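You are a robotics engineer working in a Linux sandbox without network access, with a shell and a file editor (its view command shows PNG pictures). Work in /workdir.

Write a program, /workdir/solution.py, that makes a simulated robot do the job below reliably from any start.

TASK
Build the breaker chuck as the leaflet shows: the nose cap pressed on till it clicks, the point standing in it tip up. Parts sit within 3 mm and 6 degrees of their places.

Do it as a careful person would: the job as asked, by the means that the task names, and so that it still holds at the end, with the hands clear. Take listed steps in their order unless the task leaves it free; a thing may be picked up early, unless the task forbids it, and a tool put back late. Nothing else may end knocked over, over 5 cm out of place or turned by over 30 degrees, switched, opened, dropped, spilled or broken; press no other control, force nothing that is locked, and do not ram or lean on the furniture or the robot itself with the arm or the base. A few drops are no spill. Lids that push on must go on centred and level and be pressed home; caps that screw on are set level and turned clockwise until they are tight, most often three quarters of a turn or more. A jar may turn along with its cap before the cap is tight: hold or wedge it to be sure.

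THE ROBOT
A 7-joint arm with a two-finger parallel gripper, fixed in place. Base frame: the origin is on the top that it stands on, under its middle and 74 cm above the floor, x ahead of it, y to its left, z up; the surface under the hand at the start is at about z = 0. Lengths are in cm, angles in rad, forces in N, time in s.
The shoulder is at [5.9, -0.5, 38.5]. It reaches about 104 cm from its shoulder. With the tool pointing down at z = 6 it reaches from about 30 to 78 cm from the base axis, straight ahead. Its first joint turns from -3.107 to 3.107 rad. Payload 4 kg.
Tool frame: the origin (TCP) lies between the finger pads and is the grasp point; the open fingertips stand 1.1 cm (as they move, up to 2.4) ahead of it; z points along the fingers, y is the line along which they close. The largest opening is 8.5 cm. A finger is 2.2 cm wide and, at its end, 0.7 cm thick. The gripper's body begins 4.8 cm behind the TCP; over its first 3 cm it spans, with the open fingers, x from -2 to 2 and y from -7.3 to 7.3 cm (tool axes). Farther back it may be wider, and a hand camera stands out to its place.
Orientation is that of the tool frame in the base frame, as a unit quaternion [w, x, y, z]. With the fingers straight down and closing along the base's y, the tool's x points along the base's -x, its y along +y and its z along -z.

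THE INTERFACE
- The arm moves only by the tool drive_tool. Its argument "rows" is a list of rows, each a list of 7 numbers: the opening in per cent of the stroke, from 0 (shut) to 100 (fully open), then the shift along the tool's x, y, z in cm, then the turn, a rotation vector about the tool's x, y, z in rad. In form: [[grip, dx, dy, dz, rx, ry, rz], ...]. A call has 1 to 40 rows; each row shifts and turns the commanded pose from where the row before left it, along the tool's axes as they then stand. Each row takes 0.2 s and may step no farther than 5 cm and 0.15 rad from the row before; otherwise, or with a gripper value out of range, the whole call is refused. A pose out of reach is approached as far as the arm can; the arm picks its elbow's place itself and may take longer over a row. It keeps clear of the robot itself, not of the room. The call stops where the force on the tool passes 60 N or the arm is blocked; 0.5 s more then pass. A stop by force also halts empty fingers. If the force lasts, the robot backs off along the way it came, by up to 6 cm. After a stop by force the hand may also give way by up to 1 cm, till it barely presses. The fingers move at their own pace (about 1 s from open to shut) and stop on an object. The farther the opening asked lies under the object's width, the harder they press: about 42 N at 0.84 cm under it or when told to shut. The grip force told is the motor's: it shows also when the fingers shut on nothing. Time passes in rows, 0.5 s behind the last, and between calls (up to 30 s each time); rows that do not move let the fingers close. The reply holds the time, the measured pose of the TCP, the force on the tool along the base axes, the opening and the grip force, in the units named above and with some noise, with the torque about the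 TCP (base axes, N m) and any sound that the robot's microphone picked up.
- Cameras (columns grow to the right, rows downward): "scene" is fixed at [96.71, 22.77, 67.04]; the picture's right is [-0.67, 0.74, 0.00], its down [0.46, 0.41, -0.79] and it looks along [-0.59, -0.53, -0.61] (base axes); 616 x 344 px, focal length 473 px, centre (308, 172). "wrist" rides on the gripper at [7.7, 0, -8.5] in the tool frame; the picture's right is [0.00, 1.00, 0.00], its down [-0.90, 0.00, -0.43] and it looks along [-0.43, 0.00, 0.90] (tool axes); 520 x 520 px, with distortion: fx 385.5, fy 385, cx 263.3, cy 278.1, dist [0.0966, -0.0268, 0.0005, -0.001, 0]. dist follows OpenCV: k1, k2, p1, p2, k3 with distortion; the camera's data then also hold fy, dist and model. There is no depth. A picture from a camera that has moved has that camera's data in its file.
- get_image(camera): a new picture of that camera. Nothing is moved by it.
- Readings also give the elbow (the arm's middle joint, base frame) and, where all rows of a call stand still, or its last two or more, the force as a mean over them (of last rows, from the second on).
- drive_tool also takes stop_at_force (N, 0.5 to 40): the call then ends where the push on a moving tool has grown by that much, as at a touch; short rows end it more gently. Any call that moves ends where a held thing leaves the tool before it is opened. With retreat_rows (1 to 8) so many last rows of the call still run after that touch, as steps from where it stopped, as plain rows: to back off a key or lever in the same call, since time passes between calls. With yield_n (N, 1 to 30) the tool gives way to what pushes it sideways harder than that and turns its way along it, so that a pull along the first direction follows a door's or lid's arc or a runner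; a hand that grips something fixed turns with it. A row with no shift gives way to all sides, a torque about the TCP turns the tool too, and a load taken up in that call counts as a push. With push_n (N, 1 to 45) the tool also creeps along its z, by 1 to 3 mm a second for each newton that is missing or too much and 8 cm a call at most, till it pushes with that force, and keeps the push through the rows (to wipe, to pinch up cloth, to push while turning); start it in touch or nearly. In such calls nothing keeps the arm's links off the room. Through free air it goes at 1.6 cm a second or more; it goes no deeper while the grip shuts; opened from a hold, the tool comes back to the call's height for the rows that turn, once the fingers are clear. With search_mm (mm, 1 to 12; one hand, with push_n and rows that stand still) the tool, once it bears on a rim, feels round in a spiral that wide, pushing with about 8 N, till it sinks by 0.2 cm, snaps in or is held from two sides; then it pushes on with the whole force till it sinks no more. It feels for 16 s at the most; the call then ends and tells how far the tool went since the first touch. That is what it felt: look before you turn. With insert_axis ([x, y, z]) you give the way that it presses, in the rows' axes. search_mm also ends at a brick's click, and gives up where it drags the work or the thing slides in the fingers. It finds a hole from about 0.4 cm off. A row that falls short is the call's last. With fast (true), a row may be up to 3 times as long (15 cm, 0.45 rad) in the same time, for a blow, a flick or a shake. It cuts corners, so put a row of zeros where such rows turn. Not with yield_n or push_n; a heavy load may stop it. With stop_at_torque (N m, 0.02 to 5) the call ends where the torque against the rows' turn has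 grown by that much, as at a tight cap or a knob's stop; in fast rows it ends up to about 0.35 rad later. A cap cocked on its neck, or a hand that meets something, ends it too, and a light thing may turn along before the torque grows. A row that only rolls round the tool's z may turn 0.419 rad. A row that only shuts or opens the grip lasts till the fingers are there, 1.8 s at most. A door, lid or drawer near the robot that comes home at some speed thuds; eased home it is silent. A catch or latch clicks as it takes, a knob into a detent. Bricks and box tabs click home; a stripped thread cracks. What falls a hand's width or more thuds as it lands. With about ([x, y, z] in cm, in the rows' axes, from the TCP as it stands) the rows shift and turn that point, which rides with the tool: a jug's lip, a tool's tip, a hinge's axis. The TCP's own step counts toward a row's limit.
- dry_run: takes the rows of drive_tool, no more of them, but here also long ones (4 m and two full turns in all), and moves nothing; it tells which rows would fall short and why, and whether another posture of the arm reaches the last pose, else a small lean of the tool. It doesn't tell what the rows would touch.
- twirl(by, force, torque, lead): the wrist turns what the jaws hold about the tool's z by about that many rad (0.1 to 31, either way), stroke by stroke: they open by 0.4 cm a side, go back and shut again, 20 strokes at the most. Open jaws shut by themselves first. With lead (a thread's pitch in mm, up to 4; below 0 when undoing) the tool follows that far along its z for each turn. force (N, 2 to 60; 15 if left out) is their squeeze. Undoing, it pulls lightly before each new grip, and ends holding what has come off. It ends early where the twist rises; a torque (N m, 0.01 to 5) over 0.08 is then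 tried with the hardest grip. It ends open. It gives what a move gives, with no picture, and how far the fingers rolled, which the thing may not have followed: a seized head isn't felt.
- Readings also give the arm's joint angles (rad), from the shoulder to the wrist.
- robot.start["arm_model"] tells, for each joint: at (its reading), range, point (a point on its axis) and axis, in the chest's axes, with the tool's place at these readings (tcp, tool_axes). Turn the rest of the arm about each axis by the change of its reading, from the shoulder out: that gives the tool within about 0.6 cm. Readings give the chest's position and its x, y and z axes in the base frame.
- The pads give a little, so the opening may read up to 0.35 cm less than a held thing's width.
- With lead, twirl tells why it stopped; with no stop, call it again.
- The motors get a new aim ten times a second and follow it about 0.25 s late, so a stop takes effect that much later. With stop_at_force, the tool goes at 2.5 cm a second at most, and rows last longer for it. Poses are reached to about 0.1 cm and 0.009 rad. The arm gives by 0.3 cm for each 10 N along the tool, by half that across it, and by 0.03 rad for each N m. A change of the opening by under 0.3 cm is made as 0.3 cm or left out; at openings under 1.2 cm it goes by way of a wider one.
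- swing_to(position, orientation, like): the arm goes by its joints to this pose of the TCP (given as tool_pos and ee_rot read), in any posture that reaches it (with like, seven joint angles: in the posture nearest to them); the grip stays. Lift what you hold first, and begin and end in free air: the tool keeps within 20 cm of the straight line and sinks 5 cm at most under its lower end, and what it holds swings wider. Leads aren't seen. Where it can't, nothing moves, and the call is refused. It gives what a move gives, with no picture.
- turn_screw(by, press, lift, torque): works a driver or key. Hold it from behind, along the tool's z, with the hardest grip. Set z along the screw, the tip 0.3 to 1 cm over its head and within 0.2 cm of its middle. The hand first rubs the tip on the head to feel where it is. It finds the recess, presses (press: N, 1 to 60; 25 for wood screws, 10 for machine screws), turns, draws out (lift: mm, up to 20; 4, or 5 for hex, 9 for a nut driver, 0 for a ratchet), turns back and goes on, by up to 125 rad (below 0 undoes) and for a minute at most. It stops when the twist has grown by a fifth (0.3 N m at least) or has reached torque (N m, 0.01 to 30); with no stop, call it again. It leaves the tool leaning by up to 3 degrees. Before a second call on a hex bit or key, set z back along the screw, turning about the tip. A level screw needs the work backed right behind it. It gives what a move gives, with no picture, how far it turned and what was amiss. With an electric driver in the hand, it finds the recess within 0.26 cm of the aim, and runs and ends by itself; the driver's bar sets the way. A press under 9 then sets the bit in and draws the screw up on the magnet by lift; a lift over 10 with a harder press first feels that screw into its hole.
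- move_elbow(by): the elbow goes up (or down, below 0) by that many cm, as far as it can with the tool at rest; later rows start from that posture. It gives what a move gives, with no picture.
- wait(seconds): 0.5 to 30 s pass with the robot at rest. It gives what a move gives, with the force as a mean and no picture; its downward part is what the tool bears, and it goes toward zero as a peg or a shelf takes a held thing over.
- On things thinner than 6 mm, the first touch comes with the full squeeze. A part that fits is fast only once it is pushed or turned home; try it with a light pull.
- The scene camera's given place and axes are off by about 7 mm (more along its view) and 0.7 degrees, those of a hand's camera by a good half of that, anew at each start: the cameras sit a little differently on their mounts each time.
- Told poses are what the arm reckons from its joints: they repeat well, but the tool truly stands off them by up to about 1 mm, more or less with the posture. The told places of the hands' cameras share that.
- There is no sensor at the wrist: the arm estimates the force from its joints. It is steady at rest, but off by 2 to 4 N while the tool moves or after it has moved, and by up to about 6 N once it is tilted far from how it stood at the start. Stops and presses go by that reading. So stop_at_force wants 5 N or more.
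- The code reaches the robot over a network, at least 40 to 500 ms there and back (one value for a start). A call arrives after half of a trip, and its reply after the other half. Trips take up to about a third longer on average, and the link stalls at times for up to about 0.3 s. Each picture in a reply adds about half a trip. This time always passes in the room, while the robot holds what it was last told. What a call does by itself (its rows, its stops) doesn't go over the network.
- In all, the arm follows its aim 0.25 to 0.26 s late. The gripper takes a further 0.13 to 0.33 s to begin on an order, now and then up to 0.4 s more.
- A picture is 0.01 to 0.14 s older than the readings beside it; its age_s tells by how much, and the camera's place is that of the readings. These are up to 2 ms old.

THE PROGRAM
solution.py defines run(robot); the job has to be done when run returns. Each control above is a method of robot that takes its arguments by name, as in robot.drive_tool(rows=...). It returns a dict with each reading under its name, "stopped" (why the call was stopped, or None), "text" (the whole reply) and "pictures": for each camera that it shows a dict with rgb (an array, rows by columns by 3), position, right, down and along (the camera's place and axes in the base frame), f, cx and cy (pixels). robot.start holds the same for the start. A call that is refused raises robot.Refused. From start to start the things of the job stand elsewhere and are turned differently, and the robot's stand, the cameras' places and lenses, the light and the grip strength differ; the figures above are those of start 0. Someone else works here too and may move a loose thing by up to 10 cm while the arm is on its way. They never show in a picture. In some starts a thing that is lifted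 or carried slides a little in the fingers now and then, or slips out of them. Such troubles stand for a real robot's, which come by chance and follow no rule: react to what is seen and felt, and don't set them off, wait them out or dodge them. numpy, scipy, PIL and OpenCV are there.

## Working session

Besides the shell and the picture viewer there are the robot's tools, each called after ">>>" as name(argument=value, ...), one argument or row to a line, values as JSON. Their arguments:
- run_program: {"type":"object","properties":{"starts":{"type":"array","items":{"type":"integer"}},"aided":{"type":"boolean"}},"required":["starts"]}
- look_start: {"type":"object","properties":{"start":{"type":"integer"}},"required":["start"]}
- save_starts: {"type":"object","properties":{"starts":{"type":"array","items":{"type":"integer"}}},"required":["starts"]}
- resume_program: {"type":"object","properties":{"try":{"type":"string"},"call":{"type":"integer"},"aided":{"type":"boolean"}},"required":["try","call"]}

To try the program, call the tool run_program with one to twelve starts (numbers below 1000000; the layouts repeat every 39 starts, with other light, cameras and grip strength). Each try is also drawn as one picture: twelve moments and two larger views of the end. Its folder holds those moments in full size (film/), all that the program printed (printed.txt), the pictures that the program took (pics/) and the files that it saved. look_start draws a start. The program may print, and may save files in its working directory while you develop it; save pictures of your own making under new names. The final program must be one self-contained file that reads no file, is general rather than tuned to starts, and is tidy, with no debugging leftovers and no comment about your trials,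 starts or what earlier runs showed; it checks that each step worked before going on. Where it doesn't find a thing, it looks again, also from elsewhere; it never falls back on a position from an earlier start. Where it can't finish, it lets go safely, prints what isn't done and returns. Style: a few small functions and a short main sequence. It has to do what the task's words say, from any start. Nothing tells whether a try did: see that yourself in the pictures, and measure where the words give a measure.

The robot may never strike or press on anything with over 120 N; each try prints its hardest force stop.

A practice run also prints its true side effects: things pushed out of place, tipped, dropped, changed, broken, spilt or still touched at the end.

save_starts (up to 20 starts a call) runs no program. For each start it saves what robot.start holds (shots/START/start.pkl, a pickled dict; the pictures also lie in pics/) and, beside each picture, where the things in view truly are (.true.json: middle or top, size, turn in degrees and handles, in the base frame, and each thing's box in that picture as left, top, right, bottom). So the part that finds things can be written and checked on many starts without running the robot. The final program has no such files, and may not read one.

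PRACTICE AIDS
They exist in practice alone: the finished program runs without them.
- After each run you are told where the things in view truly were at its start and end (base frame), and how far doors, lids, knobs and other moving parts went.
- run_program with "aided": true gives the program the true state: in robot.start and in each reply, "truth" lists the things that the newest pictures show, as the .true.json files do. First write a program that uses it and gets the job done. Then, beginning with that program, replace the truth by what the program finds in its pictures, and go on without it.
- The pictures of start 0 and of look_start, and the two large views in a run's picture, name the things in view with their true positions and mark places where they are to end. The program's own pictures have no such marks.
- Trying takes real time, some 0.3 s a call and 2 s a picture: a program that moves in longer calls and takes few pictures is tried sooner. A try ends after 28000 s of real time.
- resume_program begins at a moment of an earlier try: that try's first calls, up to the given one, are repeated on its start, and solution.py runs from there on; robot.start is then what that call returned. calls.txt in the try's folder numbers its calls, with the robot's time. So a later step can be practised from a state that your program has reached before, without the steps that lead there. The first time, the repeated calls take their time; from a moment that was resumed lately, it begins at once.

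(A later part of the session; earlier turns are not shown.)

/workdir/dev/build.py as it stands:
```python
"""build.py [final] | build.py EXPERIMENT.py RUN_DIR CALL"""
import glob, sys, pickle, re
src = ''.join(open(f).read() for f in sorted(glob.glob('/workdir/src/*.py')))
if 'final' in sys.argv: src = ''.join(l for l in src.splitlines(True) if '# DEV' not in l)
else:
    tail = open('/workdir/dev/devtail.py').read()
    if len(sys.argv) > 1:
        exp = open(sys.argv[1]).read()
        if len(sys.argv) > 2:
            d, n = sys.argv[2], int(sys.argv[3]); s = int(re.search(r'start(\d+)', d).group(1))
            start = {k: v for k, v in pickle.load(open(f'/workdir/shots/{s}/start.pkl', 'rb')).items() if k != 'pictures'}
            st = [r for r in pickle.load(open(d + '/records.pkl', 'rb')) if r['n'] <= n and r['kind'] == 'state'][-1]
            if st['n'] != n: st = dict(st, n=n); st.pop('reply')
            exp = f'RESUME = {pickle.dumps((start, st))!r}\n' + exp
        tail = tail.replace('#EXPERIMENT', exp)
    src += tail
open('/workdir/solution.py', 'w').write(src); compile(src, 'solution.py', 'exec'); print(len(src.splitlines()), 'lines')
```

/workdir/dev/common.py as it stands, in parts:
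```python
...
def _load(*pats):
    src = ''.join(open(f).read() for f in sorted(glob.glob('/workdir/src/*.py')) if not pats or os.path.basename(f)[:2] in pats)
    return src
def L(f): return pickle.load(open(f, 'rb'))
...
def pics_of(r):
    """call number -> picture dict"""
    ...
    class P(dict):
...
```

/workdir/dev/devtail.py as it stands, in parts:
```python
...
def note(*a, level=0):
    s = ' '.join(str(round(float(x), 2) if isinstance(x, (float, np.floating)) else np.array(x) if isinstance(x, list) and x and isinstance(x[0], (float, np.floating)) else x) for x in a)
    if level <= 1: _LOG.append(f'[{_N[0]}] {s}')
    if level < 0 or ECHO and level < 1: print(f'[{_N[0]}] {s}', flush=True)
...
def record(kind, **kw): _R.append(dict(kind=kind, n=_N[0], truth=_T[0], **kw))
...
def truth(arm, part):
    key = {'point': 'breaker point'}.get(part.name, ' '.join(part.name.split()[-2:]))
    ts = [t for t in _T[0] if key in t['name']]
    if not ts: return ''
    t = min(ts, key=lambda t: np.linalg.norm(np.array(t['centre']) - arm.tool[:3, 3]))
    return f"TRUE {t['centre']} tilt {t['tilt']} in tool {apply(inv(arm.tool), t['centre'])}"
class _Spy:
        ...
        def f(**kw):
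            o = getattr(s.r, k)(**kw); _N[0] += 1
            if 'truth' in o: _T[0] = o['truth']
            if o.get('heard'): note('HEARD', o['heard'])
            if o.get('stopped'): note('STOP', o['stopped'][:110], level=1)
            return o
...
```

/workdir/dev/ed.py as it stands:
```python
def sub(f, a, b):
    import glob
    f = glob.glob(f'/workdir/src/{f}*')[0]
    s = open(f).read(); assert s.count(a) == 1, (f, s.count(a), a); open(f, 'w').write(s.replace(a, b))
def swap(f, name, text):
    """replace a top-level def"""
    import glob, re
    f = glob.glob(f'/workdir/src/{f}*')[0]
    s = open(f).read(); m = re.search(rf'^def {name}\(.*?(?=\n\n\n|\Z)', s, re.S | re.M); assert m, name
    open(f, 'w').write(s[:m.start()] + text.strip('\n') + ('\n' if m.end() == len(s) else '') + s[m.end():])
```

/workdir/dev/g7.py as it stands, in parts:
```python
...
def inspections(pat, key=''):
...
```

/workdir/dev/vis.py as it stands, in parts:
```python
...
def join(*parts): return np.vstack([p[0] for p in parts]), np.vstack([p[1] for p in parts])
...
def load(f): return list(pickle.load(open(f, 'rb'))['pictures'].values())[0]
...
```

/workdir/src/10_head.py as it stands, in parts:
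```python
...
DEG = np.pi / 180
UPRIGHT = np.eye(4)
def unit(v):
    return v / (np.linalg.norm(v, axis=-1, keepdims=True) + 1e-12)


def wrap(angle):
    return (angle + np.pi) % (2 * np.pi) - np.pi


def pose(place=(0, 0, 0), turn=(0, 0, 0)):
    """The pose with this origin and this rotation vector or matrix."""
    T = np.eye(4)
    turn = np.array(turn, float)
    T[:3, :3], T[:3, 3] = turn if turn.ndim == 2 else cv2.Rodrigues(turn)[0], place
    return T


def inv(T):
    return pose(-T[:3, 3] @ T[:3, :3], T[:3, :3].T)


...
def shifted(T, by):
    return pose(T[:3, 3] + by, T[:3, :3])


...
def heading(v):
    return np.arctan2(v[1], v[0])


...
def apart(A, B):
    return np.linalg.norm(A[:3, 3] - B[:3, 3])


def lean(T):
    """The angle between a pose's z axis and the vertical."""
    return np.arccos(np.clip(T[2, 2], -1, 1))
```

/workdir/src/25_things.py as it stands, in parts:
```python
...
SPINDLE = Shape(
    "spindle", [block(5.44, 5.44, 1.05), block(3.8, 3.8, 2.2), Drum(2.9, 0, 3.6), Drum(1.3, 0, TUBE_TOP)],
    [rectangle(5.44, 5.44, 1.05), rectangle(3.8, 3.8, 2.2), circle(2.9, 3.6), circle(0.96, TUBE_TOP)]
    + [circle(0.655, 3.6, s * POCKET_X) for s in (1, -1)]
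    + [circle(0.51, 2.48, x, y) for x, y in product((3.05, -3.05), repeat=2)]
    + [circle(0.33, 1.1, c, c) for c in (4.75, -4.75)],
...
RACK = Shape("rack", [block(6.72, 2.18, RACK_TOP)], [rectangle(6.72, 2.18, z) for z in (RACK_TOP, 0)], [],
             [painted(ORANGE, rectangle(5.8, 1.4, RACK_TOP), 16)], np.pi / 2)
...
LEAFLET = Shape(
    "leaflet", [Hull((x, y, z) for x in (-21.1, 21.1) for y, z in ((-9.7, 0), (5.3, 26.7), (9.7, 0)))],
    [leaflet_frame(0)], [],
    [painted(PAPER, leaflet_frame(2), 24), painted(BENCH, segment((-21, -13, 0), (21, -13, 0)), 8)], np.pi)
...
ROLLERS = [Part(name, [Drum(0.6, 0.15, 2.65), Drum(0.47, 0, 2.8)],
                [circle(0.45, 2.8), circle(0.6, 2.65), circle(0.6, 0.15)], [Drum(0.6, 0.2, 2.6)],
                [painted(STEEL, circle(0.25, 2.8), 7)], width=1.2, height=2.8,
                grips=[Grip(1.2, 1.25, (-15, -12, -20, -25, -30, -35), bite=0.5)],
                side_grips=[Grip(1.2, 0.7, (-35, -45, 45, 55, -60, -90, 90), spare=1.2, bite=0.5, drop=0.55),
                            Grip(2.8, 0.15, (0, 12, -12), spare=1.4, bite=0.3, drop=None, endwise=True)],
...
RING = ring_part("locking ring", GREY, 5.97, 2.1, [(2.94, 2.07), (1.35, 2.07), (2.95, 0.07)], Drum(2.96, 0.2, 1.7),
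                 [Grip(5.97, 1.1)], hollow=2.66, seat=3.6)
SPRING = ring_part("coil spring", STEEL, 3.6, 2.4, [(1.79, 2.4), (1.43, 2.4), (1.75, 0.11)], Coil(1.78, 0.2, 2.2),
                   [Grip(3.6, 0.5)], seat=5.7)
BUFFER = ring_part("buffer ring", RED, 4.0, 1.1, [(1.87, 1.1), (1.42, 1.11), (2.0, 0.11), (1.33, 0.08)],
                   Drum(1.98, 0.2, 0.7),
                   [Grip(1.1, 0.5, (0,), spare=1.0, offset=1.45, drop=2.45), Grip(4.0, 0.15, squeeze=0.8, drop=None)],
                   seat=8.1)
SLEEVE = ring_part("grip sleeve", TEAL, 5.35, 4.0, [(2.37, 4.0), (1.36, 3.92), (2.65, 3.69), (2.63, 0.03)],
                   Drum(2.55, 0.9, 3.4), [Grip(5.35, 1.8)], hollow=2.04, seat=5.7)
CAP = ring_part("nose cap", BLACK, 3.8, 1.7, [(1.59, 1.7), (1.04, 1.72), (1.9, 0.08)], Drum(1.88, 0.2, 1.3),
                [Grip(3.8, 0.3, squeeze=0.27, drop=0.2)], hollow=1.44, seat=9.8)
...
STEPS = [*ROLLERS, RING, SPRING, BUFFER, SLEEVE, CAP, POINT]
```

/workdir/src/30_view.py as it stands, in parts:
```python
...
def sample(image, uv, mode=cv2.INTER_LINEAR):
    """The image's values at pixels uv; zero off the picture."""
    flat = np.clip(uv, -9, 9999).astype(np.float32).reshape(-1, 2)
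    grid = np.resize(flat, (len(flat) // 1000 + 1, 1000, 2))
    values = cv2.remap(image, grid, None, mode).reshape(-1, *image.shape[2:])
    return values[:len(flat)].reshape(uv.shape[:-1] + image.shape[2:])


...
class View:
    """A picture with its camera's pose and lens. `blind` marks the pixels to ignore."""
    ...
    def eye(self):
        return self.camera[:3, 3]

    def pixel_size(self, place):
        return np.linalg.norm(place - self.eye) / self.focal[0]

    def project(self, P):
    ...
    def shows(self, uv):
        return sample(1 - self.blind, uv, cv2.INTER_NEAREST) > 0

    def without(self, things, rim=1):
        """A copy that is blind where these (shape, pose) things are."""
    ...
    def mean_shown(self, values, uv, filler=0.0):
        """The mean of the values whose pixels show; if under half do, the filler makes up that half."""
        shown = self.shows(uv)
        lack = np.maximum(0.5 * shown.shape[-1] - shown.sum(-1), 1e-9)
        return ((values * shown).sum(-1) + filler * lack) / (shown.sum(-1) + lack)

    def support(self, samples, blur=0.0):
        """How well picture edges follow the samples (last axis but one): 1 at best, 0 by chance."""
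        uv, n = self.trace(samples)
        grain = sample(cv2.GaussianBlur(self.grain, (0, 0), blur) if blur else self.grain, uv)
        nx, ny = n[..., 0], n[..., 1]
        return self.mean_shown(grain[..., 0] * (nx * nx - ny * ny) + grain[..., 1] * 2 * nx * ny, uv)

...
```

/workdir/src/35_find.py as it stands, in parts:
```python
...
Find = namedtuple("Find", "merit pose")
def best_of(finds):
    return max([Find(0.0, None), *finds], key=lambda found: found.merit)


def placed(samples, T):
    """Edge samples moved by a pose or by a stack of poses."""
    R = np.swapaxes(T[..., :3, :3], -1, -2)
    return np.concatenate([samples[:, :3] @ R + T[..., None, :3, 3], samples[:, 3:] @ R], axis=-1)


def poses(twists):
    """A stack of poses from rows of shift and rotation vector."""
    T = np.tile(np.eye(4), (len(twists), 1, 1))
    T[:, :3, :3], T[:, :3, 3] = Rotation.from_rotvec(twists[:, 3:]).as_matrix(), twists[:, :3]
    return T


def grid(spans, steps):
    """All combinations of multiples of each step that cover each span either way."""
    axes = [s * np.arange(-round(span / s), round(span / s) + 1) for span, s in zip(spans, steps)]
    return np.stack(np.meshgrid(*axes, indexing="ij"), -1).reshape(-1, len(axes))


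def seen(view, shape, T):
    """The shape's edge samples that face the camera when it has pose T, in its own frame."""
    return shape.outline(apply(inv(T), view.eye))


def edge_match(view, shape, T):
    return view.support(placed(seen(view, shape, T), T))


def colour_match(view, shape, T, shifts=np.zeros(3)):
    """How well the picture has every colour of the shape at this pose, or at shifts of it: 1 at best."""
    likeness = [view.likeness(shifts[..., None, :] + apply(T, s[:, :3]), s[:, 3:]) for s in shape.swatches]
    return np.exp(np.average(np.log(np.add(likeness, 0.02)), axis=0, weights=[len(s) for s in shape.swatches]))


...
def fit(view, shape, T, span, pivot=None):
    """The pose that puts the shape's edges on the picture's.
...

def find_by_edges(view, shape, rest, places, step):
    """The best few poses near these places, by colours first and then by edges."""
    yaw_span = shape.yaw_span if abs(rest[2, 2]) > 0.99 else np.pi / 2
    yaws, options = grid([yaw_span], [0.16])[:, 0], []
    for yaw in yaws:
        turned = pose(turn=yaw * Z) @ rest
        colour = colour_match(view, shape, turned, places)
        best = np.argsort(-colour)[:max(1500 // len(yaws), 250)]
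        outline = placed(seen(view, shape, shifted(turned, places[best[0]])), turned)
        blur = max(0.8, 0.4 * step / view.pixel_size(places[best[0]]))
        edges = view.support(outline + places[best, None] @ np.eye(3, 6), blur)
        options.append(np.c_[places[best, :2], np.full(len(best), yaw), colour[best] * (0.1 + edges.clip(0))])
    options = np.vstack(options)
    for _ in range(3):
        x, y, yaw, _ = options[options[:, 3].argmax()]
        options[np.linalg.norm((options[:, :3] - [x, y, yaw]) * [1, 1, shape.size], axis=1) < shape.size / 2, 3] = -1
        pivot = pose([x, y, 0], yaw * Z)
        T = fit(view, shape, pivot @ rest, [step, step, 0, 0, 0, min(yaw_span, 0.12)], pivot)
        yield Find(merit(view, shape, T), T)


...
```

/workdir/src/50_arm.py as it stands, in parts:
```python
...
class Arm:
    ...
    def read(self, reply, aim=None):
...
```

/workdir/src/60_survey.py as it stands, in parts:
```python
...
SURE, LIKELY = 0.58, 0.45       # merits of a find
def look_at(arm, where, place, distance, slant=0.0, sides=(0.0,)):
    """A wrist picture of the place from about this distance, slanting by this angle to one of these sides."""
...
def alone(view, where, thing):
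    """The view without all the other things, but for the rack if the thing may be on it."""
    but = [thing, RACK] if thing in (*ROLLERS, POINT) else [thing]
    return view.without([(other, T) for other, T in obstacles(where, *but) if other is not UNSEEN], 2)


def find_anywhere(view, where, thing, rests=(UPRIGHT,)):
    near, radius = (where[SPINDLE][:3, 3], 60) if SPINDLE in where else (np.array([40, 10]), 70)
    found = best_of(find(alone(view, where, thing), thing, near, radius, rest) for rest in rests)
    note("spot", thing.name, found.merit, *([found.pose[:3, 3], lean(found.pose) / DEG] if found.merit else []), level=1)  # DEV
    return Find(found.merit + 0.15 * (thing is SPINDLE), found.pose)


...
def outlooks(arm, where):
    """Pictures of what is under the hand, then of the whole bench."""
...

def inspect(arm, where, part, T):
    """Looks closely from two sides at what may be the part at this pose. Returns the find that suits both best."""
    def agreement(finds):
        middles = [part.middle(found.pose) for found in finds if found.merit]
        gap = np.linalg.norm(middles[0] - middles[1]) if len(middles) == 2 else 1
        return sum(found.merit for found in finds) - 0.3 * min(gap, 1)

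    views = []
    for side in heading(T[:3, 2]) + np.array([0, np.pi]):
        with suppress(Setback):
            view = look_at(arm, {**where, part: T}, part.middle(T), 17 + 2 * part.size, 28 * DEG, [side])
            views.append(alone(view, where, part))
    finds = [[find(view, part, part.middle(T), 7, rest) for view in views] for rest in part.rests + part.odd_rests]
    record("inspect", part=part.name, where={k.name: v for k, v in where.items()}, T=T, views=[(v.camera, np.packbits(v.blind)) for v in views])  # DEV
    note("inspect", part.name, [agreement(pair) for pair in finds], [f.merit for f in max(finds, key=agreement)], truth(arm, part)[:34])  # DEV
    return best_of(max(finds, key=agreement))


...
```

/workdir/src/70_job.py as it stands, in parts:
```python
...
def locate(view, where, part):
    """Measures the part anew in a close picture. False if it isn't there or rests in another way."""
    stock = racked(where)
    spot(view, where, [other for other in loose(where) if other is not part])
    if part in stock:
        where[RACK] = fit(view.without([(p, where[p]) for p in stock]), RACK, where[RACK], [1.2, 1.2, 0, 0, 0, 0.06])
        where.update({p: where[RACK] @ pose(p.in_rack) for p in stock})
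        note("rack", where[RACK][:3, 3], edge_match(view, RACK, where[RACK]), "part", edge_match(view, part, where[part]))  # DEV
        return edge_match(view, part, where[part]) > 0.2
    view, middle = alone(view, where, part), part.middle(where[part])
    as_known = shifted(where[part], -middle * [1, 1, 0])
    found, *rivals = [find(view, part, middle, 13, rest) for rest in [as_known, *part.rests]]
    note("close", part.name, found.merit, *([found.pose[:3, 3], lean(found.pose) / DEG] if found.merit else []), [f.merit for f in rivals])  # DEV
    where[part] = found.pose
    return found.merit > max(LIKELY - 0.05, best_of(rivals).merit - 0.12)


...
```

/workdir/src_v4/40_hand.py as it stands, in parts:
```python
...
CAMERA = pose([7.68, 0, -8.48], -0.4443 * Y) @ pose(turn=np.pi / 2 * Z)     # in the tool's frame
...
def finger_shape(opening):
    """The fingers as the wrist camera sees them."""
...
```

```bash
cd /workdir; cp -r src src_v5; cat > /tmp/e1.py <<'EOF'
exec(open('/workdir/dev/ed.py').read())
swap('35','merit','''
def lying_roller(shape, T):
    """Such a one is told by its patch of steel; its reflections would mislead a fit by edges."""
    return shape in ROLLERS and abs(T[2, 2]) < 0.5


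def patch_match(view, roller, T):
    """How well a roller at each of these poses fills a steel patch of its own: 1 at best."""
    foot, axis = T[:, None, :3, 3], T[:, None, :3, 2]
    side = unit(np.cross(axis, foot - view.eye))
    ahead, crest = unit(np.cross(foot - view.eye, side)), 0.5 * np.cross(axis, side)
    bulge = np.abs((crest * ahead).sum(-1, keepdims=True))
    spine = foot + np.linspace(0.15, roller.height - 0.15, 6)[:, None] * axis
    core = [spine + crest * np.cos(a) + 0.5 * side * np.sin(a) for a in (-1.1, 0, 1.1)]
    rim = [spine[:, 1:5] + k * side for k in (-0.9, -0.7, 0.7, 0.9)]
    rim += [spine[:, [end]] + sign * (bulge + gap) * ahead + k * side
            for end, sign in ((0, -1), (-1, 1)) for gap in (0.3, 0.5) for k in (-0.3, -0.1, 0.1, 0.3)]
    core, rim = (view.project(np.concatenate(points, axis=1)) for points in (core, rim))
    return view.mean_shown(sample(view.steel, core), core) + sample(1 - view.steel, rim).mean(-1) - 1


def merit(view, shape, T):
    """How well the picture shows the shape's edges and colours at this pose, from 0 to 1."""
    if lying_roller(shape, T):
        return max(patch_match(view, shape, T[None])[0], 0) ** 2
    return max(edge_match(view, shape, T), 0) ** EW * colour_match(view, shape, T) ** (1 - EW)
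''')
s=open('/workdir/src/35_find.py').read()
i=s.index('def find_by_edges')
s=s[:i]+'''def nudged(view, shape, T, span):
    """The find at about this pose, after a small shift and turn on the bench."""
    if not lying_roller(shape, T):
        middle = shape.middle(T) if shape in STEPS else T[:3, 3]
        T = fit(view, shape, T, [span, span, 0, 0, 0, min(yaw_span(shape, T), 0.12)], pose(middle))
    return Find(merit(view, shape, T), T)


def yaw_span(shape, T):
    return shape.yaw_span if abs(T[2, 2]) > 0.99 else np.pi / 2


def guess_by_edges(view, shape, rest, places, step):
    """The best few poses near these places, by colours first and then by edges."""
    yaws, options = grid([yaw_span(shape, rest)], [0.16])[:, 0], []
    for yaw in yaws:
        turned = pose(turn=yaw * Z) @ rest
        colour = colour_match(view, shape, turned, places)
        best = np.argsort(-colour)[:max(1500 // len(yaws), 250)]
        outline = placed(seen(view, shape, shifted(turned, places[best[0]])), turned)
        blur = max(0.8, 0.4 * step / view.pixel_size(places[best[0]]))
        edges = view.support(outline + places[best, None] @ np.eye(3, 6), blur)
        options.append(np.c_[places[best, :2], np.full(len(best), yaw), colour[best] ** CW * (E0 + edges.clip(0))])
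    options = np.vstack(options)
    for _ in range(3):
        x, y, yaw, _ = options[options[:, 3].argmax()]
        options[np.linalg.norm((options[:, :3] - [x, y, yaw]) * [1, 1, shape.size], axis=1) < shape.size / 2, 3] = -1
        yield pose([x, y, 0], yaw * Z) @ rest


def guess_by_patch(view, roller, rest, places, step):
    """The best pose of a lying roller near these places."""
    def matches(options):
        return patch_match(view, roller, poses(options @ np.eye(6)[[0, 1, 5]]) @ rest)

    uv = view.project(places + roller.middle(rest))
    places = places[np.argsort(-sample(view.steel - cv2.blur(view.steel, (61, 61)), uv))[:1500]]
    options = np.vstack([places + yaw * Z for yaw in 0.3 * np.arange(11)])
    for fineness in (3, 9):
        options = options[matches(options).argmax()] + grid([3] * 3, [1] * 3) * [step, step, 0.3] / fineness
    match = matches(options)
    x, y, yaw = options[match > match.max() - 0.02].mean(0)
    yield pose([x, y, 0], yaw * Z) @ rest


def find(view, shape, near, radius, rest=UPRIGHT):
    """The best pose within the radius of a shape that rests on the bench like this, and its merit."""
    step = max(shape.size / 9, 0.3)
    places = grid([radius] * 2, [step] * 2)
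    places = np.c_[places[np.hypot(*places.T) < radius + step] + near[:2]] @ np.eye(2, 3)
    places = places[view.shows(view.project(places))]
    guess = guess_by_patch if lying_roller(shape, rest) else guess_by_edges
    guesses = guess(view, shape, rest, places, step) if len(places) else []
    return best_of(nudged(view, shape, T, step) for T in guesses)


def identify(views, part, near):
    """The pose near this place that suits all the pictures best, however the part has come to rest."""
    finds = []
    for view, (i, rest) in product(views, enumerate(part.rests + part.odd_rests)):
        T = find(view, part, near, 7, rest).pose
        if T is not None:
            merits = [nudged(other, part, T, 0.15).merit for other in views]
            finds.append(Find(np.mean(merits) - 0.02 * (i >= len(part.rests)), T))
    return finds
EW, CW, E0 = .5, 1, .1
'''
open('/workdir/src/35_find.py','w').write(s)
EOF
python /tmp/e1.py; cat > dev/g10.py <<'EOF'
"""choice by identify in recorded inspections: g10.py glob part EW CW E0"""
from g7 import *
import g7
g7.EW,g7.CW,g7.E0=map(float,sys.argv[3:6])
for lab,part,t,r,views in inspections(sys.argv[1],sys.argv[2]):
    F=g7.identify(views,part,part.middle(r['T']))
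    def right(f):
        d=np.linalg.norm(part.middle(f.pose)-t['centre']); a=lean(f.pose)/DEG; tilt=t['tilt']
        ok=abs(a-tilt)<9 or part.two_way and abs(180-a-tilt)<9
        if abs(tilt-90)<10: ok=ok and abs(wrap((heading(f.pose[:3,2])-(t['yaw']+90)*DEG)*2))/2<.2
        return ok and d<.6
    b=best_of(F); same=lambda f: f.pose[:3,2]@b.pose[:3,2]>.9 or part.two_way
    print(f"{lab:13}",part.name[-6:],f"{t['tilt']:3} z{t['centre'][2]:4}",'%.2f other end %.2f wrong %.2f'%tuple(best_of(f for f in F if c(f)).merit for c in (lambda f:right(f) and same(f),lambda f:right(f) and not same(f),lambda f:not right(f))),'' if right(b) else 'BAD',flush=True)
EOF
(python dev/g10.py '023_*' '' .5 1 .1 > /tmp/a.txt &  python dev/g10.py '023_*' '' .65 .5 .05 > /tmp/b.txt; wait); paste /tmp/a.txt <(cut -c30- /tmp/b.txt) | column -t -s$'\t'
```

```text
bash: column: command not found
```

```bash
cd /workdir; paste /tmp/a.txt <(cut -c32- /tmp/b.txt)
```

```text
start12 41    roller  90 z 0.6 0.86 other end 0.00 wrong 0.44 	0.86 other end 0.00 wrong 0.38 
start12 92    roller  90 z 0.6 0.82 other end 0.00 wrong 0.46 	0.82 other end 0.00 wrong 0.39 
start16 42    roller  90 z 0.6 0.81 other end 0.00 wrong 0.45 	0.81 other end 0.00 wrong 0.38 
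start16 110   roller  90 z 0.6 0.69 other end 0.00 wrong 0.46 	0.69 other end 0.00 wrong 0.41 
start16 182   g ring  11 z 1.6 0.71 other end 0.00 wrong 0.59 	0.69 other end 0.00 wrong 0.53 
start16 241   spring  90 z 1.8 0.63 other end 0.00 wrong 0.48 	0.65 other end 0.00 wrong 0.47 
start16 391   sleeve 180 z 2.0 0.73 other end 0.00 wrong 0.50 	0.73 other end 0.00 wrong 0.46 
start16 485   se cap 180 z 0.9 0.73 other end 0.00 wrong 0.62 	0.72 other end 0.00 wrong 0.58 
start16 521   se cap  90 z 1.9 0.54 other end 0.53 wrong 0.52 	0.58 other end 0.50 wrong 0.48 
start16 608   point  90 z 0.9 0.69 other end 0.00 wrong 0.57 	.70 other end 0.00 wrong 0.58 
start21 43    roller  90 z 0.6 0.79 other end 0.00 wrong 0.50 	0.79 other end 0.00 wrong 0.43 
start21 330   g ring   0 z 1.1 0.72 other end 0.00 wrong 0.52 	0.73 other end 0.00 wrong 0.51 
start21 373   spring   0 z 1.2 0.74 other end 0.00 wrong 0.62 	0.74 other end 0.00 wrong 0.61 
start21 397   spring  90 z 1.8 0.63 other end 0.00 wrong 0.44 	0.65 other end 0.00 wrong 0.42 
start21 451   r ring 180 z 0.6 0.83 other end 0.00 wrong 0.72 	0.83 other end 0.00 wrong 0.70 
start21 516   sleeve  90 z 2.7 0.63 other end 0.53 wrong 0.38 	0.65 other end 0.51 wrong 0.36 
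start21 588   se cap   0 z 0.9 0.82 other end 0.00 wrong 0.74 	0.79 other end 0.00 wrong 0.69 
start21 641   point   0 z11.0 0.45 other end 0.00 wrong 0.32 	.53 other end 0.00 wrong 0.28 
start29 41    roller  90 z 0.6 0.84 other end 0.00 wrong 0.44 	0.84 other end 0.00 wrong 0.39 
start29 108   roller  90 z 0.6 0.77 other end 0.00 wrong 0.35 	0.77 other end 0.00 wrong 0.33 
start29 480   g ring   0 z 1.1 0.71 other end 0.00 wrong 0.55 	0.71 other end 0.00 wrong 0.50 
start29 529   spring   0 z 1.2 0.87 other end 0.00 wrong 0.67 	0.86 other end 0.00 wrong 0.62 
start29 579   r ring   0 z 0.6 0.79 other end 0.00 wrong 0.76 	0.82 other end 0.00 wrong 0.76 
start29 630   sleeve  90 z 2.7 0.56 other end 0.52 wrong 0.40 	0.59 other end 0.47 wrong 0.35 
start29 708   se cap   0 z 0.9 0.77 other end 0.00 wrong 0.69 	0.75 other end 0.00 wrong 0.64 
start29 789   point   0 z11.0 0.54 other end 0.00 wrong 0.33 	.61 other end 0.00 wrong 0.32 
start29 887   point  90 z 0.9 0.75 other end 0.37 wrong 0.44 	.73 other end 0.42 wrong 0.42 
start4 41     roller  90 z 0.6 0.63 other end 0.00 wrong 0.45 	0.63 other end 0.00 wrong 0.39 
start4 156    roller   0 z 3.8 0.00 other end 0.00 wrong 0.10 BAD	0.00 other end 0.00 wrong 0.08 BAD
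start4 433    g ring   0 z 1.1 0.64 other end 0.00 wrong 0.55 	0.67 other end 0.00 wrong 0.54 
start4 484    spring   0 z 1.2 0.76 other end 0.00 wrong 0.62 	0.78 other end 0.00 wrong 0.61 
start4 648    r ring   0 z 0.6 0.86 other end 0.00 wrong 0.74 	0.86 other end 0.00 wrong 0.72 
start4 700    sleeve  35 z 3.2 0.50 other end 0.00 wrong 0.49 	0.53 other end 0.00 wrong 0.45 
start4 851    se cap  90 z 1.9 0.67 other end 0.58 wrong 0.43 	0.67 other end 0.53 wrong 0.36 
start7 45     roller  90 z 0.6 0.89 other end 0.00 wrong 0.38 	0.89 other end 0.00 wrong 0.32 
start7 257    roller   0 z 4.4 0.00 other end 0.00 wrong 0.21 BAD	0.00 other end 0.00 wrong 0.20 BAD
start7 372    g ring  11 z 1.6 0.60 other end 0.00 wrong 0.59 	0.61 other end 0.00 wrong 0.59 
start7 424    spring   0 z 1.2 0.72 other end 0.00 wrong 0.59 	0.75 other end 0.00 wrong 0.62 
start7 474    r ring   0 z 0.6 0.88 other end 0.00 wrong 0.68 	0.87 other end 0.00 wrong 0.69 
start7 527    sleeve  90 z 2.7 0.71 other end 0.57 wrong 0.40 	0.72 other end 0.57 wrong 0.35 
start7 585    se cap   0 z 0.9 0.85 other end 0.00 wrong 0.72 	0.82 other end 0.00 wrong 0.68 
start7 638    point  90 z 0.9 0.76 other end 0.46 wrong 0.50 	.74 other end 0.46 wrong 0.45 
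```

```bash
cd /workdir; head -40 dev/g1.py dev/g2.py dev/g4.py dev/g5.py dev/g8.py | cut -c1-220; ls shots | wc -l; cat shots/0/pics/*scene*.true.json | head -c 1500
```

```text
==> dev/g1.py <==
"""collects labelled pictures of fallen parts -> dev/fallen.pkl"""
from common import *
exec(_load()); note = record = lambda *a, **k: None
things = {t.name: t for t in [SPINDLE, RACK, LEAFLET, *STEPS]}
D = []
for d in sorted(glob.glob('runs/013_*')):
    R=[r for r in L(d+'/records.pkl') if r['kind']=='fallen']; P=pics_of(d)
    for r in R:
        if r['part']=='all': continue
        part=things[r['part']]
        v=View(P[r['n']]); v.camera=r['tool']@r['mount']
        v=v.without([(finger_shape(r['width']),r['tool'])]+[(things[k],T) for k,T in r['where'].items() if k!=part.name])
        key={'point':'breaker point'}.get(part.name,' '.join(part.name.split()[-2:]))
        ts=[t for t in r['truth'] if key in t['name'] and 0<t['centre'][2]<3 and v.shows(v.project(np.array([t['centre']])))[0]]
        for t in ts[-1:]: D.append((f"{d[5:]} {r['n']}", part.name, P[r['n']], v.camera, v.blind, t))
pickle.dump(D, open('dev/fallen.pkl','wb'))
for x in D: print(x[0], x[1][-6:], x[5]['centre'][2], x[5]['tilt'], x[5]['yaw'], round(x[3][2,3]), end=' | ')

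==> dev/g2.py <==
from common import *
exec(_load()); note = record = lambda *a, **k: None
things = {t.name: t for t in [SPINDLE, RACK, LEAFLET, *STEPS]}
ims=[]
for lab,name,p,cam,blind,t in L('dev/fallen.pkl'):
    if lab in sys.argv[1:]:
        v=View(p); v.camera=cam
        ims.append(overlay(v,[],2,t['centre'],150,lab))
P=pics_of('runs/022_start77')
for n,c in ((184,(45.98,33.41,2)),(200,(61.5,7.1,2.7)),(204,(61.5,7.1,2.7))):
    ims.append(overlay(View(P[n]),[],2,c,150,str(n)))
sheet('a',ims,5)

==> dev/g4.py <==
from common import *
exec(_load()); note = record = lambda *a, **k: None
np.set_printoptions(precision=2, suppress=True, linewidth=250)
things = {t.name: t for t in [SPINDLE, RACK, LEAFLET, *STEPS]}
ims=[]
def show(lab, v, part, c, tilt, yaw):
    rest={0:np.eye(4),180:part.flip}.get(tilt)
    if rest is None: rest=pose(turn=yaw*DEG*Z)@part.rests[-2 if not part.two_way else -1]
    pv=pose([c[0],c[1],0]); T=fit(v,part,pv@rest,[.4,.4,0,0,0,.1],pv)
    cols=sample(v.colour, v.project(apply(T,part.swatches[0][:,:3])))
    print(lab,part.name[-6:],tilt,f"e{edge_match(v,part,T):.2f} c{colour_match(v,part,T):.2f}",np.median(cols,0),cols.std(0))
    if tilt==90: ims.append(overlay(v,[placed(seen(v,part,T),T)],3,c,190,lab))
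for lab,name,p,cam,blind,t in L('dev/fallen.pkl'):
    if any(k in name for k in sys.argv[1:]) and t['tilt'] in (90,180):
        v=View(p); v.camera,v.blind=cam,blind
        show(lab,v,things[name],t['centre'],t['tilt'],t['yaw']+90)
P=pics_of('runs/022_start77'); st=[r for r in L('runs/022_start77/records.pkl') if r['kind']=='state'][0]
for n,c,tilt in ((196,(61.5,7.1,2.7),90),(200,(61.5,7.1,2.7),90),(204,(61.5,7.1,2.7),90)):
    v=View(P[n]); tool=v.camera@inv(CAMERA); v.camera=tool@st['mount']; show(str(n),v.without([(finger_shape(7.35),tool)]),SLEEVE,c,tilt,162)
P=pics_of('runs/022_start39'); st=[r for r in L('runs/022_start39/records.pkl') if r['kind']=='state'][0]
for n in (138,164):
    v=View(P[n]); tool=v.camera@inv(CAMERA); v.camera=tool@st['mount']; show(str(n),v.without([(finger_shape(5.6),tool)]),SPRING,(42,-18,1.8),90,122)
sheet('a',ims,5)

==> dev/g5.py <==
"""g5.py RUN PART n,n,n [x y]: wide search in these pictures"""
from common import *
exec(_load()); note = record = lambda *a, **k: None
np.set_printoptions(precision=1, suppress=True, linewidth=250)
things = {t.name: t for t in [SPINDLE, RACK, LEAFLET, *STEPS]}
d='runs/'+sys.argv[1]; part=[t for t in things.values() if sys.argv[2] in t.name][0]; P=pics_of(d)
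a,b=map(int,sys.argv[3].split('-'))
for n in [n for n in P.calls if a<=n<=b]:
    st=[r for r in L(d+'/records.pkl') if r['kind']=='state' and r['n']<=n][-1]
    v=View(P[n]); where={things[k]:T for k,T in st['where'].items() if k!=part.name}
    if 'wrist' in P[n]['file']:
        tool=v.camera@inv(CAMERA); v.camera=tool@st['mount']; v=v.without([(finger_shape(8.5),tool)])
    t0=time.process_time(); out=[]
    for rest in part.rests:
        q,T=find(alone(v,where,part),part,where[SPINDLE][:3,3],60,[rest])
        out.append(f"{q:.2f} e{edge_match(v,part,T):.2f} {apply(T,part.height/2*Z)[:2]} y{heading(T[:3,2])/DEG:.0f}" if q else '-')
    print(n,P[n]['file'][-9:-4],' | '.join(out),f'{time.process_time()-t0:.1f}s',flush=True)

==> dev/g8.py <==
from common import *
exec(_load()); note = record = lambda *a, **k: None
ims=[]
for d,a,b,c in (('023_start4',82,175,(36,6.9,3.6)),('023_start7',107,235,(54.5,39.7,4.4)),('023_start21',85,240,(40.8,30.4,4.4)),('023_start29',142,260,(32.6,28.8,3.6)),('023_start21',631,760,(39.3,29.7,6))):
    P=pics_of('runs/'+d); got=[]
    for n in P.calls:
        if a<=n<=b and 'wrist' in P[n]['file']:
            p=P[n]; q=(np.array(c)-p['position'])@np.array([p['right'],p['down'],p['along']]).T
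            if abs(q[0]/q[2])<.45 and -.55<q[1]/q[2]<.12 and q[2]>0: got.append((q[2],n))
    got.sort()
    for _,n in [got[0],got[len(got)//2]]: ims.append(overlay(View(P[n]),[],2,c,150,f'{d[4:]} {n}'))
sheet('a',ims,5)
39
{"time_s": 0.0, "things": [{"name": "locking roller", "centre": [69.7, -20.6, 3.4], "size": [1.2, 1.2, 2.8], "yaw": -171.0, "tilt": 0, "foot_top_z": [2.0, 4.8], "box": [219, 289, 228, 301]}, {"name": "locking roller", "centre": [65.5, -21.3, 3.4], "size": [1.2, 1.2, 2.8], "yaw": -171.0, "tilt": 0, "foot_top_z": [2.0, 4.8], "box": [235, 272, 243, 284]}, {"name": "locking ring", "centre": [48.7, -32.3, 1.1], "size": [6.0, 6.0, 2.1], "yaw": -19.0, "tilt": 0, "foot_top_z": [0.0, 2.1], "box": [251, 198, 280, 225]}, {"name": "coil spring", "centre": [18.8, -28.6, 1.2], "size": [3.6, 3.6, 2.4], "yaw": -153.0, "tilt": 0, "foot_top_z": [0.0, 2.4], "box": [357, 146, 372, 163]}, {"name": "buffer ring", "centre": [28.8, -37.9, 0.6], "size": [4.0, 4.0, 1.1], "yaw": -36.0, "tilt": 0, "foot_top_z": [0.0, 1.1], "box": [300, 154, 316, 167]}, {"name": "grip sleeve", "centre": [27.1, -14.5, 2.0], "size": [5.4, 5.4, 4.0], "yaw": -75.0, "tilt": 0, "foot_top_z": [0.0, 4.0], "box": [382, 179, 409, 209]}, {"name": "short breaker point", "centre": [74.2, -19.9, 8.4], "size": [1.8, 1.8, 16.0], "yaw": -171.0, "tilt": 0, "foot_top_z": [0.4, 16.4], "box": [191, 261, 211, 323]}, {"name": "rubber nose cap", "centre": [29.3, -28.2, 0.9], "size": [3.8, 3.8, 1.7], "yaw": -6.0, "tilt": 0, "foot_top_z": [0.0, 1.7], "box": [330, 169, 347, 184]}, {"name": "chuck leaflet", "centre": [55.5, -51.1, 13.3], "size": [42.0, 19.3, 26.5], "yaw": -171.0, "tilt": 0, "foot_top_z": [0.0, 26.5], "box": [41, 42, 274, 272]}]}
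```

```bash
cd /workdir; cat > dev/g11.py <<'EOF'
"""scene-stage survey on saved starts: g11.py EW CW E0"""
from common import *
import collections
exec(_load()); note = record = lambda *a, **k: None
np.set_printoptions(precision=2, suppress=True, linewidth=250)
if len(sys.argv)>1: EW,CW,E0=map(float,sys.argv[1:4])
names={SPINDLE:'spindle',RACK:'point',LEAFLET:'leaflet',BUFFER:'buffer',SLEEVE:'sleeve',SPRING:'spring',RING:'locking ring',CAP:'cap'}
A=collections.defaultdict(lambda:([],[]))
for s in range(39):
    st=L(f'shots/{s}/start.pkl'); v=View(st['pictures']['scene']); where={}
    T=json.load(open(glob.glob(f'shots/{s}/pics/*scene*.true.json')[0]))['things']
    for thing,k in names.items():
        f=find_anywhere(v,where,thing)
        if f.merit>SURE: where[thing]=f.pose
        ts=[t for t in T if k in t['name']]
        if thing is SPINDLE: A['spindle'][0].append(f.merit); A['at'][0].append(f.pose[0,3]); continue
        ok=any(np.linalg.norm(np.array(t['centre'][:2])-f.pose[:2,3])<(9 if thing is RACK else 6) for t in ts) if f.merit else False
        A[thing.name][not ok].append(f.merit)
print(A.pop('at')[0] and '')
for k,(a,b) in A.items(): print(k,'right',len(a),np.sort(a)[:8],'sure',(np.array(a)>SURE).sum(),'wrong',np.sort(b)[::-1][:5])
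EOF
(python dev/g11.py .5 1 .1 > /tmp/a.txt &  python dev/g11.py .65 .5 .05 > /tmp/b.txt; wait); cat /tmp/a.txt /tmp/b.txt
```

```text
spindle right 39 [0.62 0.63 0.68 0.69 0.69 0.69 0.69 0.7 ] sure 39 wrong []
rack right 39 [0.67 0.75 0.76 0.77 0.78 0.79 0.79 0.8 ] sure 39 wrong []
leaflet right 20 [0.72 0.75 0.79 0.8  0.8  0.82 0.85 0.86] sure 20 wrong [0.92 0.92 0.91 0.91 0.9 ]
buffer ring right 38 [0.69 0.71 0.77 0.77 0.79 0.79 0.8  0.8 ] sure 38 wrong [0.24]
grip sleeve right 38 [0.66 0.67 0.69 0.7  0.7  0.71 0.72 0.72] sure 38 wrong [0.24]
coil spring right 34 [0.41 0.42 0.42 0.45 0.45 0.5  0.6  0.61] sure 28 wrong [0.65 0.59 0.46 0.45 0.41]
locking ring right 38 [0.67 0.7  0.7  0.72 0.73 0.75 0.75 0.75] sure 38 wrong [0.53]
nose cap right 39 [0.4  0.61 0.62 0.67 0.7  0.71 0.72 0.72] sure 38 wrong []

spindle right 39 [0.61 0.63 0.66 0.69 0.69 0.7  0.7  0.7 ] sure 39 wrong []
rack right 39 [0.63 0.7  0.73 0.74 0.75 0.76 0.77 0.77] sure 39 wrong []
leaflet right 20 [0.7  0.77 0.77 0.78 0.79 0.83 0.86 0.88] sure 20 wrong [0.94 0.94 0.93 0.93 0.92]
buffer ring right 38 [0.69 0.72 0.76 0.77 0.78 0.79 0.8  0.8 ] sure 38 wrong [0.31]
grip sleeve right 38 [0.66 0.67 0.68 0.68 0.69 0.69 0.7  0.7 ] sure 38 wrong [0.2]
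coil spring right 34 [0.35 0.35 0.38 0.44 0.5  0.52 0.57 0.58] sure 27 wrong [0.68 0.61 0.48 0.45 0.36]
locking ring right 38 [0.67 0.71 0.72 0.74 0.75 0.76 0.76 0.76] sure 38 wrong [0.5]
nose cap right 39 [0.34 0.57 0.6  0.63 0.69 0.69 0.7  0.71] sure 37 wrong []
```

```bash
cd /workdir; cat > /tmp/e1.py <<'EOF'
exec(open('/workdir/dev/ed.py').read())
sub('35','** EW * colour_match(view, shape, T) ** (1 - EW)','** 0.62 * colour_match(view, shape, T) ** 0.38')
sub('35','colour[best] ** CW * (E0 + edges.clip(0))])','np.sqrt(colour[best]) * (0.05 + edges.clip(0))])')
sub('35','''    return finds
EW, CW, E0 = .5, 1, .1
''','''    return best_of(finds)
''')
swap('60','inspect','''
def inspect(arm, where, part, T):
    """Looks closely from two sides at what may be the part at this pose. Returns the find."""
    views = []
    for side in heading(T[:3, 2]) + np.array([0, np.pi]):
        with suppress(Setback):
            view = look_at(arm, {**where, part: T}, part.middle(T), 17 + 2 * part.size, 28 * DEG, [side])
            views.append(alone(view, where, part))
    found = identify(views, part, part.middle(T))
    record("inspect", part=part.name, where={k.name: v for k, v in where.items()}, T=T, views=[(v.camera, np.packbits(v.blind)) for v in views])  # DEV
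    note("inspect", part.name, found.merit, *([part.middle(found.pose), lean(found.pose) / DEG] if found.merit else []), truth(arm, part)[:34])  # DEV
    return found
''')
sub('70','''    found, *rivals = [find(view, part, middle, 13, rest) for rest in [as_known, *part.rests]]
''','''    found, *rivals = [find(view, part, middle, 13, rest) for rest in [as_known, *part.rests]]
    found = best_of([found, nudged(view, part, where[part], 0.4)])
''')
EOF
python /tmp/e1.py; cat > dev/g5.py <<'EOF'
"""g5.py RUN PART a-b: wide search in these pictures"""
from common import *
exec(_load()); note = record = lambda *a, **k: None
np.set_printoptions(precision=1, suppress=True, linewidth=250)
things = {t.name: t for t in [SPINDLE, RACK, LEAFLET, *STEPS]}
d='runs/'+sys.argv[1]; part=[t for t in things.values() if sys.argv[2] in t.name][0]; P=pics_of(d)
a,b=map(int,sys.argv[3].split('-'))
for n in [n for n in P.calls if a<=n<=b]:
    st=[r for r in L(d+'/records.pkl') if r['kind']=='state' and r['n']<=n][-1]
    v=View(P[n]); where={things[k]:T for k,T in st['where'].items() if k!=part.name}
    if 'wrist' in P[n]['file']:
        tool=v.camera@inv(CAMERA); v.camera=tool@st['mount']; v=v.without([(finger_shape(8.5),tool)])
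    t0=time.process_time(); out=[]
    v=alone(v,where,part)
    for rest in part.rests:
        q,T=find(v,part,where[SPINDLE][:3,3],60,rest)
        out.append(f"{q:.2f} {part.middle(T)[:2]}" if q else '-')
    if part.in_rack:
      for rest in part.odd_rests:
        q,T=find(v,part,where[RACK][:3,3],7,rest)
        out.append(f"R {q:.2f} {part.middle(T)}" if q else '-')
    print(n,P[n]['file'][-9:-4],f'h{v.eye[2]:.0f}',' | '.join(out),f'{time.process_time()-t0:.1f}s',flush=True)
EOF
(python dev/g5.py 023_start4 second 82-175 > /tmp/a.txt &  python dev/g5.py 023_start21 second 85-160 > /tmp/b.txt; wait); grep -h DROP runs/023_start4/log.txt | head -2;  cat /tmp/a.txt; grep -h DROP runs/023_start21/log.txt | head -2; cat /tmp/b.txt
```

```text
[32] DROPPED roller [40.2, -0.5, 0.6] tilt 90 i
[82] DROPPED roller [36.0, 6.9, 3.6] tilt 90 in
82 scene h84 0.37 [34.6 43.1] | 0.40 [34.  10.3] | R 0.29 [30.1  7.7  4.4] | R 0.36 [35.3  7.4  3.6] | R 0.28 [29.7  8.7  3.4] 0.5s
85 wrist h39 0.45 [29.6  9.8] | 0.86 [34.8  7.5] | R 0.45 [31.3  9.   4.4] | R 0.76 [36.1  6.8  3.6] | R 0.47 [30.7  9.3  3.4] 0.4s
88 wrist h19 0.20 [54.1 14. ] | 0.02 [68.8  3.7] | - | - | - 0.3s
92 wrist h19 0.33 [64.6 -2.5] | 0.16 [69.2  3.4] | - | - | - 0.3s
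94 wrist h50 0.39 [42.   5.2] | 0.28 [34.5  7.8] | R 0.33 [36.9  7.   4.4] | R 0.20 [36.5  6.5  3.6] | R 0.36 [36.   6.5  3.4] 0.5s
96 wrist h20 0.45 [86.2  4.4] | 0.14 [72.   1.3] | - | - | - 0.3s
101 wrist h20 0.27 [78.1 -4.1] | 0.25 [77.8 -3.8] | - | - | - 0.3s
102 scene h84 0.37 [ 10.7 -38.2] | 0.43 [34.  10.3] | R 0.26 [32.1  7.4  4.4] | R 0.39 [35.3  7.4  3.6] | R 0.25 [29.7  8.7  3.4] 0.6s
105 wrist h19 0.35 [42.   5.2] | 0.10 [41.7  3.2] | R 0.23 [41.7  4.7  4.4] | R 0.04 [42.7  4.7  3.6] | R 0.21 [41.1  5.8  3.4] 0.4s
109 wrist h19 0.34 [41.8  4.8] | 0.07 [39.   0.8] | R 0.25 [41.7  5.3  4.4] | R 0.01 [42.3  4.8  3.6] | R 0.25 [40.9  4.8  3.4] 0.4s
111 wrist h49 0.46 [41.8  5.2] | 0.74 [35.   6.9] | R 0.41 [42.5  5.3  4.4] | R 0.64 [36.   6.9  3.6] | R 0.36 [42.1  5.4  3.4] 0.5s
113 wrist h50 0.34 [77.4 -5. ] | 0.18 [77.9 -4. ] | R 0.33 [34.2  5.3  4.4] | R 0.10 [30.1  8.6  3.6] | R 0.31 [31.5  9.2  3.4] 0.5s
116 wrist h50 0.52 [78.5 -4.2] | 0.10 [101.1 -36.9] | - | - | - 0.3s
119 wrist h17 0.24 [ 97.8 -31.5] | 0.25 [105.  -29.6] | - | - | - 0.3s
123 wrist h21 0.29 [ 79.5 -27.1] | 0.02 [ 74.8 -13.6] | - | - | - 0.4s
125 wrist h50 0.34 [54.3  8. ] | 0.06 [87.4 -6.1] | - | - | - 0.3s
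128 wrist h19 0.27 [54.9  7.6] | 0.20 [70.5  2.4] | R 0.28 [42.8  6.8  4.4] | R 0.05 [42.9  8.6  3.6] | R 0.35 [42.7  6.6  3.4] 0.3s
132 wrist h19 0.25 [49.4  0.5] | 0.06 [63.8  8.4] | R 0.26 [37.3 11.6  4.4] | R 0.09 [37.7 11.3  3.6] | R 0.26 [35.8 12.2  3.4] 0.3s
133 scene h84 0.37 [ 35.3 -50.1] | 0.40 [34.  10.3] | R 0.30 [30.1  7.7  4.4] | R 0.35 [35.3  7.4  3.6] | R 0.29 [29.7  8.7  3.4] 0.6s
135 wrist h50 0.47 [63.8  8.6] | 0.89 [35.5  5.6] | R 0.41 [30.5 10.9  4.4] | R 0.83 [35.9  7.   3.6] | R 0.32 [35.6  8.   3.4] 0.5s
138 wrist h50 0.40 [29.7  9.6] | 0.86 [37.2  6.6] | R 0.36 [28.8  9.6  4.4] | R 0.75 [35.8  6.8  3.6] | R 0.38 [29.1  9.6  3.4] 0.4s
142 wrist h14 0.41 [37.9 11.6] | 0.65 [41.1 17.7] | R 0.39 [32.8  0.5  4.4] | R 0.68 [35.   7.1  3.6] | R 0.45 [34.8  3.7  3.4] 0.4s
144 wrist h14 0.24 [ 15.1 -30.7] | 0.17 [  6.  -23.1] | - | - | - 0.3s
146 wrist h49 0.44 [ -2.4 -21.8] | 0.24 [ -7.  -14.2] | R 0.28 [35.8  3.9  4.4] | R 0.14 [34.5  1.5  3.6] | R 0.31 [36.   4.7  3.4] 0.4s
148 wrist h50 0.45 [ 43.  -62.4] | 0.09 [ 62.  -65.1] | - | - | - 0.3s
151 wrist h19 0.21 [62.6 -5.5] | 0.01 [ 42.3 -11.5] | - | - | - 0.3s
156 wrist h19 0.33 [41.6  5.3] | 0.07 [41.8  2.4] | R 0.24 [41.2  3.2  4.4] | - | R 0.21 [40.9  6.   3.4] 0.4s
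157 scene h84 0.33 [53.  12.9] | 0.44 [34.  10.3] | R 0.28 [30.1  7.8  4.4] | R 0.40 [35.3  7.4  3.6] | R 0.28 [29.7  8.7  3.4] 0.5s
161 wrist h19 0.33 [62.3 -2. ] | 0.11 [71.2  1.3] | - | - | - 0.3s
165 wrist h19 0.40 [41.7  5.2] | 0.09 [41.8  2.7] | R 0.36 [39.9  4.7  4.4] | R 0.04 [42.4  5.1  3.6] | R 0.35 [38.3  5.3  3.4] 0.5s
167 wrist h50 0.33 [ 63.7 -64.7] | 0.17 [ 47.4 -52.9] | - | - | - 0.4s
170 wrist h20 0.42 [18.1 12. ] | 0.91 [34.1  8.1] | R 0.38 [32.1  8.3  4.4] | R 1.00 [35.6  7.1  3.6] | R 0.38 [31.2  8.8  3.4] 0.5s
175 wrist h40 0.50 [36.5  6.4] | 0.80 [35.9  7. ] | R 0.47 [30.3  9.5  4.4] | R 0.79 [36.   6.9  3.6] | R 0.50 [30.1  9.6  3.4] 0.5s
[32] DROPPED roller [48.9, 37.1, 0.6] tilt 90 i
[85] DROPPED roller [40.8, 30.4, 4.4] tilt 0 in
85 scene h77 0.49 [75.1 23.8] | 0.35 [73.2 23.1] | R 0.40 [33.  27.2  4.4] | R 0.27 [40.8 30.9  3.6] | R 0.41 [31.8 27.5  3.4] 0.5s
88 wrist h40 0.71 [40.4 30.4] | 0.38 [73.8 23.3] | R 0.74 [40.8 30.5  4.4] | R 0.26 [40.4 30.5  3.6] | R 0.74 [40.6 30.5  3.4] 0.4s
91 wrist h19 0.30 [73.7 23.2] | 0.54 [74.  20.6] | - | - | - 0.3s
95 wrist h18 0.36 [74.  23.3] | 0.47 [73.6 22.2] | - | - | - 0.2s
99 wrist h50 0.72 [39.1 30.5] | 0.35 [76.4 22.1] | R 0.75 [41.  30.4  4.4] | R 0.34 [40.8 30.3  3.6] | R 0.75 [40.4 30.4  3.4] 0.4s
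101 wrist h19 0.33 [73.8 23.2] | 0.51 [73.9 20.6] | - | - | - 0.3s
105 wrist h18 0.33 [85.6 34.7] | 0.49 [74.5 21.3] | - | - | - 0.3s
106 scene h77 0.84 [68.7 20.2] | 0.32 [76.4 23. ] | R 0.37 [33.2 27.2  4.4] | R 0.11 [31.  27.4  3.6] | R 0.39 [32.1 27.5  3.4] 0.5s
109 wrist h19 0.28 [57.8 41.9] | 0.66 [75.  21.3] | - | - | - 0.2s
113 wrist h19 0.25 [93.8 21.6] | 0.38 [73.9 23. ] | - | - | - 0.4s
117 wrist h21 0.43 [74.  24.2] | 0.37 [76.3 22. ] | - | - | - 0.4s
121 wrist h40 0.20 [57.9 -1.9] | 0.30 [76. 23.] | - | - | - 0.4s
123 wrist h50 0.71 [39.2 30.5] | 0.35 [76.4 22.1] | R 0.74 [41.  30.4  4.4] | R 0.36 [40.8 30.3  3.6] | R 0.74 [40.4 30.4  3.4] 0.4s
125 wrist h19 0.22 [ 46.8 -13.2] | 0.22 [ 38.2 -12.6] | - | - | - 0.3s
129 wrist h19 0.32 [ 73.5 -10.7] | 0.27 [77.3 -6.5] | - | - | - 0.3s
130 scene h77 0.52 [75.1 23.8] | 0.36 [73.2 23. ] | R 0.39 [32.8 27.2  4.4] | R 0.33 [41.4 34.1  3.6] | R 0.41 [31.6 27.5  3.4] 0.5s
133 wrist h20 0.25 [59.3 12.8] | 0.55 [73.3 21.1] | - | - | - 0.4s
137 wrist h19 0.30 [75.4 23. ] | 0.51 [73.9 23.2] | - | - | - 0.3s
140 wrist h50 0.64 [40.4 29.7] | 0.24 [39.5 28.7] | R 0.62 [40.8 30.5  4.4] | R 0.40 [41.4 30.1  3.6] | R 0.62 [40.7 30.3  3.4] 0.4s
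144 wrist h20 0.54 [42.  31.4] | 0.45 [42.6 31.8] | R 0.78 [40.6 30.6  4.4] | R 0.38 [41.2 30.9  3.6] | R 0.64 [41.  30.9  3.4] 0.5s
149 wrist h19 0.43 [29.4 27.7] | 0.16 [46.2 26.4] | R 0.37 [28.8 30.4  4.4] | R 0.17 [28.7 29.6  3.6] | R 0.46 [41.5 29.8  3.4] 0.5s
152 wrist h50 0.75 [40.4 31.2] | 0.49 [73.7 22.6] | R 0.75 [40.8 30.3  4.4] | R 0.19 [41.  31.   3.6] | R 0.74 [40.7 30.6  3.4] 0.4s
155 wrist h19 0.21 [80.3  4.8] | 0.52 [74.7 23.6] | - | - | - 0.2s
159 wrist h18 0.26 [85.3 34.2] | 0.51 [74.6 21.4] | - | - | - 0.3s
```

```bash
cd /workdir; cat > /tmp/e1.py <<'EOF'
exec(open('/workdir/dev/ed.py').read())
swap('60','search','''
def leads(arm, where, thing):
    """Finds worth following up: the clear ones as the hand looks round, then the best of the doubtful ones."""
    followed, doubtful = [], []
    for view in outlooks(arm, where):
        found = find_anywhere(view.without(followed, 4), where, thing, getattr(thing, "rests", [UPRIGHT]))
        if found.merit > SURE:
            followed.append((thing, found.pose))
            yield found
        elif found.merit > 0.35:
            doubtful.append(found)
    for found in sorted(doubtful, key=lambda found: -found.merit)[:6]:
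        if all(apart(found.pose, T) > 4 for _, T in followed):
            followed.append((thing, found.pose))
            yield found


def search(arm, where, thing):
    """Looks from place to place until the thing is found and noted. False if it isn't."""
    best = best_of([])
    for found in leads(arm, where, thing):
        best = best_of([best, inspect(arm, where, thing, found.pose) if thing in STEPS else found])
        if best.merit > SURE:
            break
    if best.merit > LIKELY:
        where[thing] = best.pose
    return thing in where
''')
EOF
python /tmp/e1.py; python dev/build.py dev/x6.py
```

```text
1517 lines
```

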